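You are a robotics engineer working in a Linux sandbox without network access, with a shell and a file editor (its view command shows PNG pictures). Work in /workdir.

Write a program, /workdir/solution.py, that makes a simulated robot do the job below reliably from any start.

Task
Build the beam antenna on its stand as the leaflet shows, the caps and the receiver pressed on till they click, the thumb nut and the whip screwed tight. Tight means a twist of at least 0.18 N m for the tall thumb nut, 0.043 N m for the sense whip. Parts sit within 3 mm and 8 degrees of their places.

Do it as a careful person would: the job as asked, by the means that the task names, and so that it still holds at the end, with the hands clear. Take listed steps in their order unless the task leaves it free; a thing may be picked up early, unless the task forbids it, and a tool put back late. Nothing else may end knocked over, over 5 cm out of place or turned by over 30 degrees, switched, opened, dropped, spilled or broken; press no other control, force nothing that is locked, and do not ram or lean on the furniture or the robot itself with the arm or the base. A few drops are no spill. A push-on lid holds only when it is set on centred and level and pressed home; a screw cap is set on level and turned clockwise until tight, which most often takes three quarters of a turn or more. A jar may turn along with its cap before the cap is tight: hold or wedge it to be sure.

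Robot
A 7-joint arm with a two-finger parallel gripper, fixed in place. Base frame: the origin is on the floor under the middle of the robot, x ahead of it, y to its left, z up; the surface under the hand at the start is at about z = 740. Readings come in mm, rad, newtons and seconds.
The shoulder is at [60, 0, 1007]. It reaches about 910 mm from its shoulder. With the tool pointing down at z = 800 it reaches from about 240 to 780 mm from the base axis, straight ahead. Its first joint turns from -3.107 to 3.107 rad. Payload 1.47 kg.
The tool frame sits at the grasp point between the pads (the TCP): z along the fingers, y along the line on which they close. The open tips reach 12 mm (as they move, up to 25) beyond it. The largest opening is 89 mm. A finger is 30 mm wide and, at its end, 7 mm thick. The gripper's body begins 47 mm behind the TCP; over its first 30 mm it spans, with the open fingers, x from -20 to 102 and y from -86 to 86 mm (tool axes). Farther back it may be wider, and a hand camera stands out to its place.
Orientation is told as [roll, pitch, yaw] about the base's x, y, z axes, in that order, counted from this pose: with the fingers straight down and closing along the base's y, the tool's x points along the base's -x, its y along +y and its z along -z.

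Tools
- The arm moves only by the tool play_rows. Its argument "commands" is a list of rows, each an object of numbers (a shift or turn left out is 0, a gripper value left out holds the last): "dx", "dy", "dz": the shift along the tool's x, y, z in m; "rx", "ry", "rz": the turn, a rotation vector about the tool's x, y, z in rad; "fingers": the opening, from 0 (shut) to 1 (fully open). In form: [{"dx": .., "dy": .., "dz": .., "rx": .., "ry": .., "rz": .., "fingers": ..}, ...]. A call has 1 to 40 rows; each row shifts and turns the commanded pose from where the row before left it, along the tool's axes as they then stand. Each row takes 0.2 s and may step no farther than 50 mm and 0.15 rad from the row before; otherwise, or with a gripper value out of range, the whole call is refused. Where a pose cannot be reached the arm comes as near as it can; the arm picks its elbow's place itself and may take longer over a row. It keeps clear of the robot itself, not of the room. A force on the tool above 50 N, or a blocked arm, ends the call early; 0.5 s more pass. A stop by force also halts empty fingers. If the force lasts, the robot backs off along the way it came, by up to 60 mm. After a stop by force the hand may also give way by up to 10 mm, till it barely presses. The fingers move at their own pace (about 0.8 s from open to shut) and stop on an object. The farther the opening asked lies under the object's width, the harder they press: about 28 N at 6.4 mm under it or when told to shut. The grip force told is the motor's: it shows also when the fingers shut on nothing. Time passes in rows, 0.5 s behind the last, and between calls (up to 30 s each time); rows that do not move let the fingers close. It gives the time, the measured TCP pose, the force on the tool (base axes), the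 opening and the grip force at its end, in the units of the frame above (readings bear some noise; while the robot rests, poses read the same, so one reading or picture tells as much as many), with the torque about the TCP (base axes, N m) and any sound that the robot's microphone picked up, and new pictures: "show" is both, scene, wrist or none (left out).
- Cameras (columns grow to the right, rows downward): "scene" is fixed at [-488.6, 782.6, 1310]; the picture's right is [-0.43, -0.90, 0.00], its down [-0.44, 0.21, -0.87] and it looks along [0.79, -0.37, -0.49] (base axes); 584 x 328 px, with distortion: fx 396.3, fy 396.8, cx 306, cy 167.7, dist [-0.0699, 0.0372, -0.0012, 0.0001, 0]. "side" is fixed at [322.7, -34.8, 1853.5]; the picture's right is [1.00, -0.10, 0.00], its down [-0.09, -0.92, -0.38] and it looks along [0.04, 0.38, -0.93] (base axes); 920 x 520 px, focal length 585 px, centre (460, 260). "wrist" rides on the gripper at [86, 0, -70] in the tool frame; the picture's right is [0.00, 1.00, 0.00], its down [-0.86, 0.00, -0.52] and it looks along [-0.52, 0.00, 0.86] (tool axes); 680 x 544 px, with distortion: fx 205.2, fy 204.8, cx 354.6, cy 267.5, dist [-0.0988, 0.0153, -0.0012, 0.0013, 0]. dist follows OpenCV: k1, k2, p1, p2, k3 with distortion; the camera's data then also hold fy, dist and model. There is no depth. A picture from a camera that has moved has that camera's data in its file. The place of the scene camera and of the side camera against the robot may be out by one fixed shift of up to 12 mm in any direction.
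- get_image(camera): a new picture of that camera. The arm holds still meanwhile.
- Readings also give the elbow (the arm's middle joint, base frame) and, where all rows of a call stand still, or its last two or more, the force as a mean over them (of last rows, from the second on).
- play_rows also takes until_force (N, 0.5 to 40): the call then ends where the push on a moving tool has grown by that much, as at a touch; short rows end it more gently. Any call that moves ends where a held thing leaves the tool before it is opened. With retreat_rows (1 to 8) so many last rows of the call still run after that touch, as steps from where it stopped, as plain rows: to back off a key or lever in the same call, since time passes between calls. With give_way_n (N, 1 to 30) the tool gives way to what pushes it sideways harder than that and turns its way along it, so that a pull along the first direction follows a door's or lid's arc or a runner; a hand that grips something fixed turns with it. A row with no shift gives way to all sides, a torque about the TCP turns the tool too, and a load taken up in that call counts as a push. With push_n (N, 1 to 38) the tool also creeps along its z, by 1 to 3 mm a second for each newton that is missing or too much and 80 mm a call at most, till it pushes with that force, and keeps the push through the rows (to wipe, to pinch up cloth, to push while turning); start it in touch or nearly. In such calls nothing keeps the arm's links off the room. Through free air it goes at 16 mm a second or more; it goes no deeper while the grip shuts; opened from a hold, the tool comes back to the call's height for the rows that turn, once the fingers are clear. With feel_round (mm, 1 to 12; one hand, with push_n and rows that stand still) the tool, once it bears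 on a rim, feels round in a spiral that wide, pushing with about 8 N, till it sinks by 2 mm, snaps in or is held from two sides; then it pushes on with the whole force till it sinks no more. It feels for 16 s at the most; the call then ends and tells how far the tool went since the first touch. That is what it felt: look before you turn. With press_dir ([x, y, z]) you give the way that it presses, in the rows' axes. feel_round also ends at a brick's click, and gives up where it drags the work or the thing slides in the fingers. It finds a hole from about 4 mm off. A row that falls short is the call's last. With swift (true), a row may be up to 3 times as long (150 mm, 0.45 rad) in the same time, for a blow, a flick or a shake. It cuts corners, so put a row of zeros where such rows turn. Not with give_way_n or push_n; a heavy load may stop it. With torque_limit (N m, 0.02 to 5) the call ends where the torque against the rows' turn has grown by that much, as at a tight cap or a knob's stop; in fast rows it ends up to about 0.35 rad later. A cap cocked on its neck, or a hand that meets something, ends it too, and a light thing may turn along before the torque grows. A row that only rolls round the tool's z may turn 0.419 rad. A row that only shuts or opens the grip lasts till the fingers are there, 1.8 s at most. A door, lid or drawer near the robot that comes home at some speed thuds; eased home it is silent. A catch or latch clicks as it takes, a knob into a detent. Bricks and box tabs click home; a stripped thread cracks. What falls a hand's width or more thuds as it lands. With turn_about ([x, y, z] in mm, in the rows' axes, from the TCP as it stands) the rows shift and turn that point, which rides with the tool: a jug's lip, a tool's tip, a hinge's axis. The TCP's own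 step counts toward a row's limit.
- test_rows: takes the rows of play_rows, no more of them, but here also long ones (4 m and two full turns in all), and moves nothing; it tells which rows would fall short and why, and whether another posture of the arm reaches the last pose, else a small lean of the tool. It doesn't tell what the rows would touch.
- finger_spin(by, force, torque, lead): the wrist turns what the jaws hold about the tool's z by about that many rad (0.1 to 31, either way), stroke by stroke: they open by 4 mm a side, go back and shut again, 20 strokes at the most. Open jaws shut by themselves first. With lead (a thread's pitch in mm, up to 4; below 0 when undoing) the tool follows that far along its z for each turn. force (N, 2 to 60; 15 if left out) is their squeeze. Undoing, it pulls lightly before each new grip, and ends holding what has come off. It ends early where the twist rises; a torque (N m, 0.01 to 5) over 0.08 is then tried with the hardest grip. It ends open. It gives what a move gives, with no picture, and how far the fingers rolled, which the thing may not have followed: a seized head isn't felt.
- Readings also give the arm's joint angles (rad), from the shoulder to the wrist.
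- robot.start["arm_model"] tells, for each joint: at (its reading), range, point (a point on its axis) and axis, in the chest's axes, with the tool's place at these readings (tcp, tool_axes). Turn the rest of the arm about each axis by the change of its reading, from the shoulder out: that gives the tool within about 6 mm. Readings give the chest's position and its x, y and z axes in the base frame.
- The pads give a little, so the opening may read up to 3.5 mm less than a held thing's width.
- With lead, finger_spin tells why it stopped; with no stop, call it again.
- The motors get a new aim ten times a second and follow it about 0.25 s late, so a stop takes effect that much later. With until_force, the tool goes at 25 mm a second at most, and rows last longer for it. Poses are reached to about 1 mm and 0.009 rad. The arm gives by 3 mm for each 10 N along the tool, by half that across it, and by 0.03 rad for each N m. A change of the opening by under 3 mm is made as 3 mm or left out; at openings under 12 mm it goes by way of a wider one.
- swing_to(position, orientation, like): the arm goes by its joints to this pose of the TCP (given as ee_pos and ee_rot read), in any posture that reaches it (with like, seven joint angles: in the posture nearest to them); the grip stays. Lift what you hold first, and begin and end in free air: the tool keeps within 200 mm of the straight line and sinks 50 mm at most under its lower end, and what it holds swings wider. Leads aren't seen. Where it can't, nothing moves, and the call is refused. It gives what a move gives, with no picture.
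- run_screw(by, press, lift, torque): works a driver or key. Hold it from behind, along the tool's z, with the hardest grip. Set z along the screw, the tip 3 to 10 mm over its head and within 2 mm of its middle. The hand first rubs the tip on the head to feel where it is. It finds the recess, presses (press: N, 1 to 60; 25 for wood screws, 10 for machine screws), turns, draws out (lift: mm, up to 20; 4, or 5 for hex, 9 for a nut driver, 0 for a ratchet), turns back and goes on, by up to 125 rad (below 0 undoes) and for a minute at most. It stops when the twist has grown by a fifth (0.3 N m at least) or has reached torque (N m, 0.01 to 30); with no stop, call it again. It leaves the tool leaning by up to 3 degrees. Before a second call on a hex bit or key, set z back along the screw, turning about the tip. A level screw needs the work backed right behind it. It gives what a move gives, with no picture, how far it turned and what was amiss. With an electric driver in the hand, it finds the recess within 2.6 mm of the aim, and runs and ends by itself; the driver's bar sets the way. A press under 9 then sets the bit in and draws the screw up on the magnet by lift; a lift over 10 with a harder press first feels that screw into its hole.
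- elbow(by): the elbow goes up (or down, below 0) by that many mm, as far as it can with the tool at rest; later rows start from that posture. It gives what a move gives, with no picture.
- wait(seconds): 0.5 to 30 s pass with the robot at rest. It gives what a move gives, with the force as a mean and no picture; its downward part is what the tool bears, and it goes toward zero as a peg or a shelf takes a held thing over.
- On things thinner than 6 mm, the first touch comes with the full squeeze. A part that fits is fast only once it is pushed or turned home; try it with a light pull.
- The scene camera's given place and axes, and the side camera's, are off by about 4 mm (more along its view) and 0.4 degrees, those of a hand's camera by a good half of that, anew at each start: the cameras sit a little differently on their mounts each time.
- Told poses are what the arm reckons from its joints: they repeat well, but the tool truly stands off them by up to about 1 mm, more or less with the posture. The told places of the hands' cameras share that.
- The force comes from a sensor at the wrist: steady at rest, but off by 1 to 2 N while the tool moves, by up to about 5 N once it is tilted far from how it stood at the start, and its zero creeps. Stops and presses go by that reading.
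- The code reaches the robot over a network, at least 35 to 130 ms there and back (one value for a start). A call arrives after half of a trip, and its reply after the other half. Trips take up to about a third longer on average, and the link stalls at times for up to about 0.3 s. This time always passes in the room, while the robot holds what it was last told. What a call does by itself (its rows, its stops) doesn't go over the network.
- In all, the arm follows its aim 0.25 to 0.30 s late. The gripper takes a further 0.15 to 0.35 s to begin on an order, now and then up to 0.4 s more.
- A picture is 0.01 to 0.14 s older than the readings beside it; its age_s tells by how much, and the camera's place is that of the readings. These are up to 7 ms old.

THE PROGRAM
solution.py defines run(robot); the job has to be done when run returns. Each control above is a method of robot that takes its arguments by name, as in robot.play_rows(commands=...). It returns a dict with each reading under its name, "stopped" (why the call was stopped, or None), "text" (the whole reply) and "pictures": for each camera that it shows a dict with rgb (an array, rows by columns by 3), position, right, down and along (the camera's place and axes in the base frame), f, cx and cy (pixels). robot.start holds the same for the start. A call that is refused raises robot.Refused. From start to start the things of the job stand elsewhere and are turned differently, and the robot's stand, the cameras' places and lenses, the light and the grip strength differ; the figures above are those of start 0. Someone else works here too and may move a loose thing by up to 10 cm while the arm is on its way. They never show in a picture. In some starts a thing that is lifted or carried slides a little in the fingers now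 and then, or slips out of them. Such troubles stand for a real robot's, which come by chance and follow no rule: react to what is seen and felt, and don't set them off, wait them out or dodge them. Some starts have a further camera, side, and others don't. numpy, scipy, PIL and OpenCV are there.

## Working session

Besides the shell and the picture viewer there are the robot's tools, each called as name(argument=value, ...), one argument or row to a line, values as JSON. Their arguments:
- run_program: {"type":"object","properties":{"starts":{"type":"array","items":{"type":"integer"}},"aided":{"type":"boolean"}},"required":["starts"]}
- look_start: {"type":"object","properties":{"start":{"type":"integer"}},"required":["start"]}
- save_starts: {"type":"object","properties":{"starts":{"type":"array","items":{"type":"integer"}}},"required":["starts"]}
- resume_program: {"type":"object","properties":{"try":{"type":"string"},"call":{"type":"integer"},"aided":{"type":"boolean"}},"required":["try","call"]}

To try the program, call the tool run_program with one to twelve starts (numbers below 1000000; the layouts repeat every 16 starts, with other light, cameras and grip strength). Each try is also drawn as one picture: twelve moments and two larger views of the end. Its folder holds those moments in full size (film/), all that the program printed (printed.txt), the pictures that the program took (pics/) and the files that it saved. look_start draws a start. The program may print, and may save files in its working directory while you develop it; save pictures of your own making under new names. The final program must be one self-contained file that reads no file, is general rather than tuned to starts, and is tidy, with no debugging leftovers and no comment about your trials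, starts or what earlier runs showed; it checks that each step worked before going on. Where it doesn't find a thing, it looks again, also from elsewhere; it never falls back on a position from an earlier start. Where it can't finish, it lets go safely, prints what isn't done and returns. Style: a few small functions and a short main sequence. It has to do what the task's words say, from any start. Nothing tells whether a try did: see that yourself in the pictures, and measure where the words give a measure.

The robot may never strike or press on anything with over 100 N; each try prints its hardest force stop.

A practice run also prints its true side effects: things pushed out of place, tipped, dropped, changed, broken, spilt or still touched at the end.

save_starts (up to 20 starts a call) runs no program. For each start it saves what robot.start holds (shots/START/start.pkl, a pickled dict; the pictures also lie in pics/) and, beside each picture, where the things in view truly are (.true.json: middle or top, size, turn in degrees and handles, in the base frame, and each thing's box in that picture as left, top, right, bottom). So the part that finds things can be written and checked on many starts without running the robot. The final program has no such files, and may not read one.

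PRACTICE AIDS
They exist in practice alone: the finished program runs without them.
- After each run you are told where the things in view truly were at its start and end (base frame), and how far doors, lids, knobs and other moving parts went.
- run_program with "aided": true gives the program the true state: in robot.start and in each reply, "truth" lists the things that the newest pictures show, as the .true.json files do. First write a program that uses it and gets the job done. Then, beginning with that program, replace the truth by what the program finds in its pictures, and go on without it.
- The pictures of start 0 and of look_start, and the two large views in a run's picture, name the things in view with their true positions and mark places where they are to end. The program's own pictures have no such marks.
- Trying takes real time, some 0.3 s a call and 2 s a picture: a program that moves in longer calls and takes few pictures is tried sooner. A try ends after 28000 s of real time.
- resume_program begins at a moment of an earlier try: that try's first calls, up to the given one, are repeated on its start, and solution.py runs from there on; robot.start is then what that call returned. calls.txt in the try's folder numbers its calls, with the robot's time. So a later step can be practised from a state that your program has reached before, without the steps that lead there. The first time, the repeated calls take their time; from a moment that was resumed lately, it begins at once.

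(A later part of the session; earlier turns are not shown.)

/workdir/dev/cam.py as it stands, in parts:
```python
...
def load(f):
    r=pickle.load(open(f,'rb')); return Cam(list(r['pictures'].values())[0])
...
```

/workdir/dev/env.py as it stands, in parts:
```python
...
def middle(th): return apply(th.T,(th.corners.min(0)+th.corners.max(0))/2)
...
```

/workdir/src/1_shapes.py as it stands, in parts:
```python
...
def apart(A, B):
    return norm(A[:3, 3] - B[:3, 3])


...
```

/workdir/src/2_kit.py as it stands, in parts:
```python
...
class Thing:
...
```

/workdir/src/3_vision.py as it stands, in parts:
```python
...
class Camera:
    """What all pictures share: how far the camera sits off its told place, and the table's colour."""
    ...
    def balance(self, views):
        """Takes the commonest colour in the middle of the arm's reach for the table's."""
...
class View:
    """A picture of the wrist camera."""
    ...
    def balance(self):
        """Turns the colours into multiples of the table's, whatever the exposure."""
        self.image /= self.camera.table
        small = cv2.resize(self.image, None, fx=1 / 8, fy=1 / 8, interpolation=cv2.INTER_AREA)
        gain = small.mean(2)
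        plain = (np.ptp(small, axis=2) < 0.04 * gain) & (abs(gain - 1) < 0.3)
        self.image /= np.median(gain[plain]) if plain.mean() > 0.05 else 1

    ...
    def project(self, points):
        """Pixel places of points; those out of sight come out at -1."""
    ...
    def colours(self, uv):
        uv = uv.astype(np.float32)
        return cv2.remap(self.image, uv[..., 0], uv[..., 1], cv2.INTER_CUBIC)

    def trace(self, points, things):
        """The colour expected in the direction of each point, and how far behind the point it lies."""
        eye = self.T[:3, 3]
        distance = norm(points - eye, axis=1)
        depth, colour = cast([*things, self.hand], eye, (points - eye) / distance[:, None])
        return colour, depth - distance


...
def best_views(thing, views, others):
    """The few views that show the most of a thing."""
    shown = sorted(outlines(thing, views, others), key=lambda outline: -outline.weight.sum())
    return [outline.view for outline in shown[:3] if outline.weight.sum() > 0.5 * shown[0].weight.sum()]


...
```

```bash
cd /workdir; cat > /tmp/s.py <<'E'
exec(open('/workdir/dev/env.py').read())
import collections
K={k.name:k for k in [STAND,BOOM,HOLDER,LEAFLET,*ELEMENTS,RECEIVER,CAP,NUT,WHIP]}
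acc=collections.defaultdict(list)
for s in range(2,16):
    d=pickle.load(open(f'data/survey{s}.pkl','rb'))[1:]
    cam=Camera(); views=[View(cam,r) for r in d]; cam.balance(views); cam.offset=pickle.load(open(f'data/offset{s}.pkl','rb'))
    known=[Thing(K[n],T) for n,T in pickle.load(open(f'data/found{s}.pkl','rb'))]
    for th in known:
        for v in best_views(th,views,known)[:2]:
            c=middle(th); e=v.T[:3,3]; r=th.radius
            a=np.linspace(-r,r,70); P=c+np.stack(np.meshgrid(a,a),-1).reshape(-1,2)@v.T[:3,:2].T
            uv=v.project(P); P=P[uv[:,0]>0]; uv=uv[uv[:,0]>0]
            col,_=v.trace(P,[th]); ok=np.ones(len(P),bool)
            for o in ((1,0),(-1,0),(0,1),(0,-1)):
                ok&=norm(v.trace(P+v.T[:3,:2]@o*apart(v.T,th.T)/205*1.3,[th])[0]-col,axis=1)<0.12*norm(col,axis=1)
            real=v.colours(uv[:,None])[:,0]
            for key in {tuple((x*5).round()/5) for x in col[ok]}:
                m=ok&(((col*5).round()/5==key).all(1))
                if key!=(1,1,1) and m.sum()>3: acc[th.kind.name,key].append(np.r_[col[m].mean(0),np.median(real[m],0)])
for k in sorted(acc):
    a=np.array(acc[k])
    if len(a)>5: print(k[0],len(a),a.mean(0)[:3],'real',a.mean(0)[3:],'sd',a.std(0)[3:])
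E
python3 /tmp/s.py
```

```text
blue element 9 [0.09 0.14 0.28] real [0.09 0.16 0.36] sd [0.06 0.05 0.07]
blue element 12 [0.23 0.36 0.7 ] real [0.2  0.29 0.52] sd [0.02 0.04 0.08]
blue element 28 [0.45 0.72 1.4 ] real [0.55 0.78 1.3 ] sd [0.07 0.05 0.05]
boom 26 [0.13 0.13 0.13] real [0.26 0.26 0.25] sd [0.01 0.01 0.01]
boom 20 [0.75 0.75 0.75] real [0.62 0.63 0.64] sd [0.04 0.04 0.04]
boom 26 [1.5 1.5 1.5] real [1.62 1.6  1.61] sd [0.07 0.07 0.07]
cap 6 [0.13 0.13 0.13] real [0.29 0.29 0.28] sd [0.03 0.03 0.03]
cap 122 [0.8 0.8 0.8] real [0.67 0.65 0.62] sd [0.14 0.14 0.14]
cap 18 [1.37 1.37 1.37] real [1.59 1.56 1.53] sd [0.1 0.1 0.1]
cap 160 [1.59 1.59 1.59] real [1.65 1.62 1.58] sd [0.09 0.08 0.08]
green element 18 [0.08 0.2  0.09] real [0.05 0.22 0.08] sd [0.05 0.09 0.06]
green element 14 [0.21 0.49 0.23] real [0.21 0.42 0.26] sd [0.05 0.09 0.06]
green element 28 [0.42 0.98 0.45] real [0.55 1.04 0.66] sd [0.07 0.05 0.06]
holder 10 [0.05 0.05 0.05] real [0.16 0.17 0.17] sd [0.03 0.03 0.04]
holder 12 [0.3 0.3 0.3] real [0.25 0.25 0.26] sd [0.03 0.03 0.04]
holder 28 [0.6 0.6 0.6] real [0.59 0.6  0.62] sd [0.05 0.02 0.03]
orange element 16 [0.34 0.18 0.09] real [0.41 0.13 0.01] sd [0.12 0.07 0.02]
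orange element 21 [0.85 0.45 0.23] real [0.72 0.37 0.18] sd [0.11 0.06 0.03]
orange element 28 [1.7  0.9  0.45] real [1.58 0.89 0.45] sd [0.08 0.07 0.08]
purple element 17 [0.18 0.1  0.24] real [0.21 0.08 0.29] sd [0.07 0.06 0.09]
purple element 6 [0.14 0.14 0.14] real [0.28 0.27 0.26] sd [0.04 0.04 0.04]
purple element 16 [0.44 0.24 0.6 ] real [0.37 0.24 0.45] sd [0.07 0.05 0.09]
purple element 27 [0.88 0.48 1.2 ] real [1.01 0.66 1.19] sd [0.06 0.06 0.07]
receiver 24 [0.2  0.52 0.51] real [0.32 0.57 0.55] sd [0.1  0.13 0.13]
receiver 27 [0.4  1.05 1.02] real [0.51 1.06 1.04] sd [0.04 0.03 0.03]
receiver 11 [0.6 0.6 0.6] real [0.28 0.36 0.35] sd [0.11 0.12 0.12]
red element 6 [0.3  0.09 0.08] real [0.36 0.09 0.08] sd [0.1  0.05 0.05]
red element 11 [0.14 0.14 0.14] real [0.33 0.34 0.33] sd [0.14 0.16 0.16]
red element 12 [0.75 0.23 0.21] real [0.44 0.16 0.14] sd [0.07 0.05 0.05]
red element 27 [1.5  0.45 0.42] real [1.42 0.64 0.6 ] sd [0.05 0.04 0.04]
stand 16 [0.16 0.16 0.16] real [0.27 0.27 0.26] sd [0.05 0.05 0.05]
stand 28 [0.42 0.42 0.42] real [0.48 0.48 0.49] sd [0.01 0.01 0.01]
thumb nut 26 [0.22 0.22 0.22] real [0.28 0.28 0.27] sd [0.09 0.08 0.08]
thumb nut 26 [0.32 0.32 0.32] real [0.37 0.36 0.36] sd [0.03 0.03 0.03]
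whip 14 [0.2 0.2 0.2] real [0.24 0.24 0.24] sd [0.11 0.11 0.11]
whip 28 [0.32 0.32 0.32] real [0.35 0.34 0.35] sd [0.02 0.02 0.02]
yellow element 11 [0.33 0.28 0.08] real [0.45 0.32 0.01] sd [0.17 0.15 0.02]
yellow element 8 [0.82 0.7  0.2 ] real [0.54 0.43 0.13] sd [0.15 0.12 0.05]
yellow element 25 [1.65 1.4  0.4 ] real [1.63 1.38 0.56] sd [0.08 0.07 0.08]
```

View /tmp/f14.png

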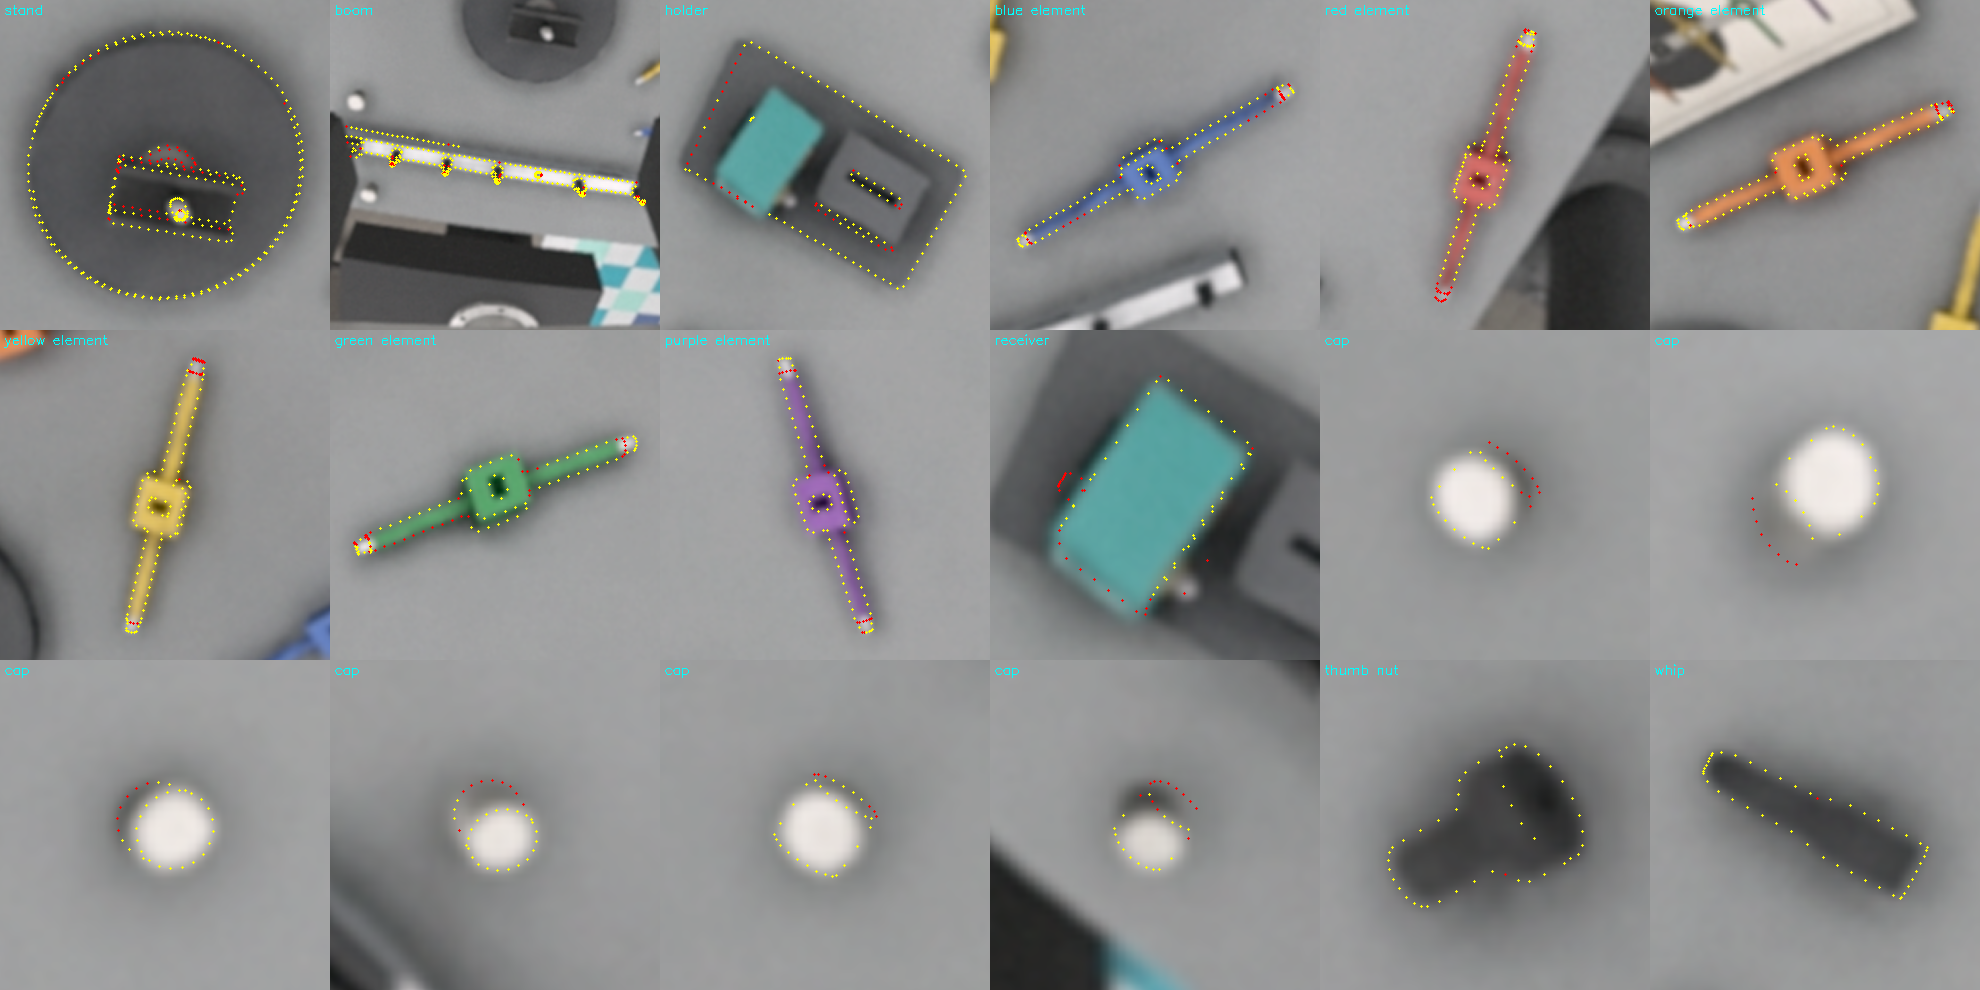

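```bash
cd /workdir && ls -la . src dev
```

```text
.:
total 52
drwxr-xr-x  9 agent agent 4096 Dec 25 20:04 .
drwxr-xr-x 22 root  root  4096 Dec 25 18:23 ..
drwxr-xr-x  2 agent agent 4096 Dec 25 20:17 data
drwxr-xr-x  2 agent agent 4096 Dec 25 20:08 dev
drwxr-xr-x  2 agent agent 4096 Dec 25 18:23 pics
drwxr-xr-x 41 agent agent 4096 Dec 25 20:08 runs
drwxr-xr-x 18 agent agent 4096 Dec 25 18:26 shots
-rw-r--r--  1 agent agent 7855 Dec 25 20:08 solution.py
drwxr-xr-x  2 agent agent 4096 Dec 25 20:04 src
drwxr-xr-x  3 agent agent 4096 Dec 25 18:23 start0

dev:
total 148
drwxr-xr-x 2 agent agent 4096 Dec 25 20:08 .
drwxr-xr-x 9 agent agent 4096 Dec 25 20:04 ..
-rw-r--r-- 1 agent agent  141 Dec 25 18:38 all.py
-rw-r--r-- 1 agent agent 5888 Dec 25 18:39 ba.py
-rw-r--r-- 1 agent agent 4970 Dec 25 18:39 ba1.pkl
-rw-r--r-- 1 agent agent 6473 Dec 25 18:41 ba2.pkl
-rw-r--r-- 1 agent agent 3470 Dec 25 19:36 base.py
-rw-r--r-- 1 agent agent 1448 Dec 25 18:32 cam.py
-rw-r--r-- 1 agent agent 1155 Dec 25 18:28 e1.py
-rw-r--r-- 1 agent agent  772 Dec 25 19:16 e10.py
-rw-r--r-- 1 agent agent 1144 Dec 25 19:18 e11.py
-rw-r--r-- 1 agent agent  312 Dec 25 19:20 e12.py
-rw-r--r-- 1 agent agent 1074 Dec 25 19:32 e13.py
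-rw-r--r-- 1 agent agent  414 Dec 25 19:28 e14.py
-rw-r--r-- 1 agent agent  838 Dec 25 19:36 e15.py
-rw-r--r-- 1 agent agent 1497 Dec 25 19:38 e16.py
-rw-r--r-- 1 agent agent  496 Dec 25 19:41 e17.py
-rw-r--r-- 1 agent agent  555 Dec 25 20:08 e18.py
-rw-r--r-- 1 agent agent 1542 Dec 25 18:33 e2.py
-rw-r--r-- 1 agent agent  848 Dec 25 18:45 e3.py
-rw-r--r-- 1 agent agent  593 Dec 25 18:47 e4.py
-rw-r--r-- 1 agent agent  540 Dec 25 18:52 e5.py
-rw-r--r-- 1 agent agent 1004 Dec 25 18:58 e6.py
-rw-r--r-- 1 agent agent  959 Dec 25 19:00 e7.py
-rw-r--r-- 1 agent agent  683 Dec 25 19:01 e8.py
-rw-r--r-- 1 agent agent 1303 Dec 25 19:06 e9.py
-rw-r--r-- 1 agent agent 1842 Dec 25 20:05 env.py
-rw-r--r-- 1 agent agent 5692 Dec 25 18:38 fitv.py
-rw-r--r-- 1 agent agent 1248 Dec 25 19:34 ik.py
-rw-r--r-- 1 agent agent 1711 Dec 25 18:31 kin.py
-rw-r--r-- 1 agent agent  719 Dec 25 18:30 mont.py
-rw-r--r-- 1 agent agent 1598 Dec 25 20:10 t_find.py
-rw-r--r-- 1 agent agent  871 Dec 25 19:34 x.py

src:
total 40
drwxr-xr-x 2 agent agent  4096 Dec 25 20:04 .
drwxr-xr-x 9 agent agent  4096 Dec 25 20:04 ..
-rw-r--r-- 1 agent agent  4655 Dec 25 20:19 1_shapes.py
-rw-r--r-- 1 agent agent  6002 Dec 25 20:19 2_kit.py
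-rw-r--r-- 1 agent agent 15172 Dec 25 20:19 3_vision.py
```

```bash
cd /workdir && cat src/1_shapes.py src/2_kit.py
```

```text
"""Builds the beam antenna on its stand.

Things are found by fitting their shapes to pictures of the wrist camera. Each part is picked up, turned over on
the table if need be, lined up over its seat, lowered by touch and then pressed or screwed home.
Lengths are in mm, forces in N, and poses are 4 x 4 matrices in the base frame.
"""
from dataclasses import dataclass
from itertools import product

import cv2
import numpy as np
from numpy.linalg import inv, norm
from scipy.spatial import ConvexHull
from scipy.spatial.transform import Rotation

TABLE = 740.0
X, Y, Z = np.eye(3)


class Setback(Exception):
    """A step did not work out, and may be tried again."""


# ---------------------------------------------------------------- poses and solids

def pose(position=(0, 0, 0), axes=np.eye(3)):
    T = np.eye(4)
    T[:3, :3], T[:3, 3] = axes, position
    return T


def shift(x=0.0, y=0.0, z=0.0):
    return pose((x, y, z))


def turn(axis, degrees):
    return pose(axes=Rotation.from_rotvec(np.radians(degrees) * axis).as_matrix())


def apply(T, points):
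    return np.asarray(points, float) @ T[:3, :3].T + T[:3, 3]


def twist(A, B):
    """The rotation vector that turns pose A into pose B, in A's axes."""
    return Rotation.from_matrix(A[:3, :3].T @ B[:3, :3]).as_rotvec()


def apart(A, B):
    return norm(A[:3, 3] - B[:3, 3])


def bearing(v):
    return np.degrees(np.arctan2(v[1], v[0]))


def box(x, y, z):
    """Corners of a box; each side is a range or a half length."""
    return np.array(list(product(*[s if np.ndim(s) else (-s, s) for s in (x, y, z)])), float)


def lathe(*profile, sides=20):
    """Corners of a round body about z with the given (radius, height) outline."""
    a = np.arange(sides) * 2 * np.pi / sides
    return np.vstack([np.c_[r * np.cos(a), r * np.sin(a), np.full(sides, z)] for r, z in profile])


class Solid:
    """A convex body. Its colour is given as a multiple of the table's."""

    def __init__(self, corners, colour):
        hull = ConvexHull(corners)
        self.corners, self.colour = corners, np.ones(3) * colour
        self.planes = np.unique(hull.equations.round(5), axis=0)
        self.centre = (corners.min(0) + corners.max(0)) / 2
        self.radius = norm(corners - self.centre, axis=1).max()
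        normals = hull.equations[:, :3]
        edges = [(np.delete(hull.simplices[f], k), (f, g)) for f, beside in enumerate(hull.neighbors)
                 for k, g in enumerate(beside) if f < g and normals[f] @ normals[g] < 0.9999]
        self.edges, self.faces = corners[[e for e, _ in edges]], normals[[f for _, f in edges]]

    def moved(self, T):
        return Solid(apply(T, self.corners), self.colour)


def cast(things, origins, rays):
    """The distance along each ray to the first of the things or to the table, and the colour seen there."""
    origins = np.broadcast_to(origins, rays.shape)
    depth, colour = (origins[:, 2] - TABLE + 3) / np.maximum(-rays[:, 2], 1e-3), np.ones(rays.shape)

    def passing(o, d, centre, radius):
        v = centre - o
        return np.nonzero(np.einsum('ij,ij->i', v, v) - np.einsum('ij,ij->i', v, d) ** 2 < radius ** 2)[0]

    for thing in things:
        near = passing(origins, rays, thing.T[:3, 3], thing.radius)
        o, d = apply(inv(thing.T), origins[near]), rays[near] @ thing.T[:3, :3]
        for solid in thing.solids if len(near) else ():
            i = passing(o, d, solid.centre, solid.radius)
            if len(i):
                slope = d[i] @ solid.planes[:, :3].T + 1e-9
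                t = -(o[i] @ solid.planes[:, :3].T + solid.planes[:, 3]) / slope
                entry = np.where(slope < 0, t, 0)
                face, entry = entry.argmax(1), entry.max(1)
                hit = (entry < np.where(slope > 0, t, np.inf).min(1)) & (entry < depth[near[i]])
                light = 0.5 + 0.5 * np.clip(solid.planes[face[hit], :3] @ thing.T[2, :3], -0.3, 1)
                depth[near[i[hit]]], colour[near[i[hit]]] = entry[hit], np.outer(light, solid.colour)
    return depth, colour


def grid(centre, half, step, height):
    """A level square grid of points."""
    a = np.arange(-(half // step), half // step + 1) * step
    return np.dstack([*np.meshgrid(centre[0] + a, centre[1] + a), np.full((len(a), len(a)), height)])


def from_above(things, cells):
    """The height and colour of the things over each cell of a grid."""
    origins = (cells * [1, 1, 0]).reshape(-1, 3) + (TABLE + 500) * Z
    depth, colour = cast(things, origins, np.broadcast_to(-Z, origins.shape))
    return np.float32(np.maximum(TABLE + 500 - depth, TABLE).reshape(cells.shape[:2])), colour.reshape(cells.shape)


# ---------------------------------------------------------------- the kit

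@dataclass(eq=False)
class Kind:
    name: str
    solids: list
    rests: tuple = (np.eye(4),)     # the ways it can lie on the table, upright first
    holds: tuple = ()               # (point, closing axis, width) for the fingers
    round: bool = False             # the same all round its z
    turns: int = 2                  # how many headings look alike from afar
    lean: float = 0                 # how far from plumb the hand may be when it mounts it, in degrees
    entry: float = 0                # how high over its seat it first meets what it goes on
    home: float = 0                 # how high over its seat it stops at most, once it has found its way


class Thing:
    def __init__(self, kind, T):
        self.kind, self.T, self.solids, self.radius = kind, T, [], 0
        self.add(kind.solids)

    def add(self, solids):
        self.solids = self.solids + solids
        self.corners = np.vstack([solid.corners for solid in self.solids])
        self.radius = norm(self.corners, axis=1).max()


DARK, STEEL, UNKNOWN = 0.33, 1.8, np.nan
POSTS = (-150, -97, -44, 44, 110, 176)
SOCKET, STUD = -204, -9
ALL_ROUND = [turn(Z, a)[:3, 0] for a in range(0, 180, 15)]


def element(name, length, colour):
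    def rod(radius, a, b):
        return apply(shift(z=7) @ turn(X, 90), lathe((radius, a), (radius, b), sides=12))

    end = length / 2
    solids = [Solid(box(11, 13, (0, 14)), colour), Solid(box(5.2, 3.7, (13, 14.1)), 0.2 * np.array(colour)),
              Solid(rod(4, 6 - end, end - 6), colour)] + [Solid(rod(3, s * (end - 6), s * end), STEEL) for s in (1, -1)]
    holds = [((0, 0, 8), X, 22), ((8, 0, 11), Y, 26), ((-8, 0, 11), Y, 26)]
    return Kind(f'{name} element', solids, holds=holds, turns=1, lean=10, entry=22, home=2.5)


def stand_solids():
    wall = np.array([(x, y, z) for x in (-28, 28) for y, z in ((8.4, 50), (13.5, 50), (13.5, 61), (11, 61), (8.4, 58.5))])
    return [Solid(lathe((70, 0), (70, 13), (68, 15), sides=48), 0.42), Solid(lathe((15.8, 15), (15.8, 22)), 1.2),
            Solid(lathe((11, 22), (11, 44)), 1.2), Solid(box(28, 13.5, (44, 50)), DARK),
            Solid(wall, DARK), Solid(wall * [1, -1, 1], DARK), Solid(lathe((3.1, 61), (3.1, 73.5), (2, 75)), STEEL)]


def boom_solids():
    post = [Solid(box(4.9, 3.4, (16, 29.5)), DARK), Solid(lathe((2.4, 29.5), (2.4, 37), (1.4, 38), sides=12), DARK)]
    return [Solid(box((-228.5, 196.5), 8, (0, 16)), 1.5), Solid(box((-232, -228.5), 8, (0, 16)), DARK),
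            Solid(box((196.5, 200), 8, (0, 16)), DARK), Solid(lathe((3.3, 15), (3.3, 16.1)), DARK),
            Solid(box(18, 8, (16, 26)) + SOCKET * X, 0.45), Solid(box(13.5, 2, (25, 26.1)) + SOCKET * X, 0.05),
            *[solid.moved(shift(x)) for x in POSTS for solid in post]]


def receiver_solids():
    case = np.vstack([lathe((4, 0), (4, 28), sides=12) + corner for corner in box(18, 12, (0,))])
    return [Solid(case, (0.4, 1.05, 1.02)), Solid(box((-13, -6.6), 1.7, (-6, 0)), 0.6),
            Solid(box((-3.1, 12.7), 1.7, (-6, 0)), 0.6), Solid(lathe((5, 28), (5, 30), sides=6) + STUD * X, (1.5, 1.3, 0.6)),
            Solid(lathe((3, 30), (3, 34.5), (2, 36)) + STUD * X, STEEL)]


def lying(height, degrees):
    return shift(z=height) @ turn(X, degrees)


STAND = Kind('stand', stand_solids(), turns=14)
HOLDER = Kind('holder', [Solid(box(62, 32, (0, 4)), 0.6), Solid(box((3, 47), 19, (4, 16)), 0.6),
                         Solid(box((11, 39), 2, (15, 16.1)), 0.05), Solid(lathe((3, 4), (3, 12)) - 40 * X, STEEL)])
LEAFLET = Kind('leaflet', [Solid(apply(lying(4, -30), box(210, (0, 2), (0, 297))), 1.8), Solid(box(210, (2, 190), (0, 2)), 1.1)])
ROBOT = Kind('robot', [Solid(lathe((90, 0), (90, 400)), UNKNOWN)])
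BOOM = Kind('boom', boom_solids(), holds=[((-47, 0, 8), Y, 16)], entry=25, home=2.5)
NUT = Kind('thumb nut', [Solid(lathe((7.1, 0), (7.1, 24.2)), DARK), Solid(lathe((12.7, 24.2), (12.7, 35)), DARK)],
           (np.eye(4), lying(7.3, 78), lying(35, 180)), [((0, 0, 29), a, 25) for a in ALL_ROUND], True, entry=9, home=7.5)
ELEMENTS = [element('blue', 176, (0.45, 0.72, 1.4)), element('red', 164, (1.5, 0.45, 0.42)),
            element('orange', 154, (1.7, 0.9, 0.45)), element('yellow', 148, (1.65, 1.4, 0.4)),
            element('green', 142, (0.42, 0.98, 0.45)), element('purple', 136, (0.88, 0.48, 1.2))]
CAP = Kind('cap', [Solid(lathe((8, 0), (8, 15)), 1.6)], (np.eye(4), lying(8, 90)),
           [((0, 0, 9), a, 16) for a in ALL_ROUND], True, entry=8, home=4)
RECEIVER = Kind('receiver', receiver_solids(),
                (lying(16, 90), lying(16, -90), shift(z=22) @ turn(Y, 90), shift(z=22) @ turn(Y, -90)),
                [((0, 0, 14), X, 44), ((0, 0, 14), Y, 32)], turns=4, lean=45, entry=6, home=3)
WHIP = Kind('whip', [Solid(lathe((7.3, 0), (7.2, 24), (5.2, 30)), DARK), Solid(lathe((5.2, 30), (4.9, 55), (3, 58)), DARK)],
            (np.eye(4), lying(8.5, 93)), [((0, 0, 42), a, 10.3) for a in ALL_ROUND], True, entry=6, home=4.5)

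STEPS = [(BOOM, shift(z=50)), (NUT, shift(z=66)),
         *[(kind, shift(x, z=66)) for kind, x in zip(ELEMENTS, POSTS)], *[(CAP, shift(x, z=80)) for x in POSTS],
         (RECEIVER, shift(SOCKET, z=76)), (WHIP, shift(SOCKET + STUD, z=106))]


def fingertip(opening):
    """How far the fingertips reach beyond the tool frame."""
    return np.sqrt(55 ** 2 - (opening / 2 - 9) ** 2) - 30


def hand_boxes(opening):
    """The pad, plate and rib of both fingers, then the rest of the hand, in the tool frame."""
    tip, y = fingertip(opening), opening / 2
    side = [box(13.7, (y, y + 2), (tip - 38, tip - 0.2)), box(15.3, (y + 2, y + 7.8), (tip - 38, tip)),
            box(10, (y + 2, y + 12.6), (tip - 38, tip - 11.7)), box(19, (y, y + 22), (tip - 50, tip - 36))]
    return [*[b * [1, s, 1] for b in side for s in (1, -1)], box(19, y + 34, (-47, tip - 50)),
            box(20, 59 + 0.3 * opening, (-95, -47)), box((-20, 102), 45, (-100, -47)), box(40, 40, (-250, -80))]
```

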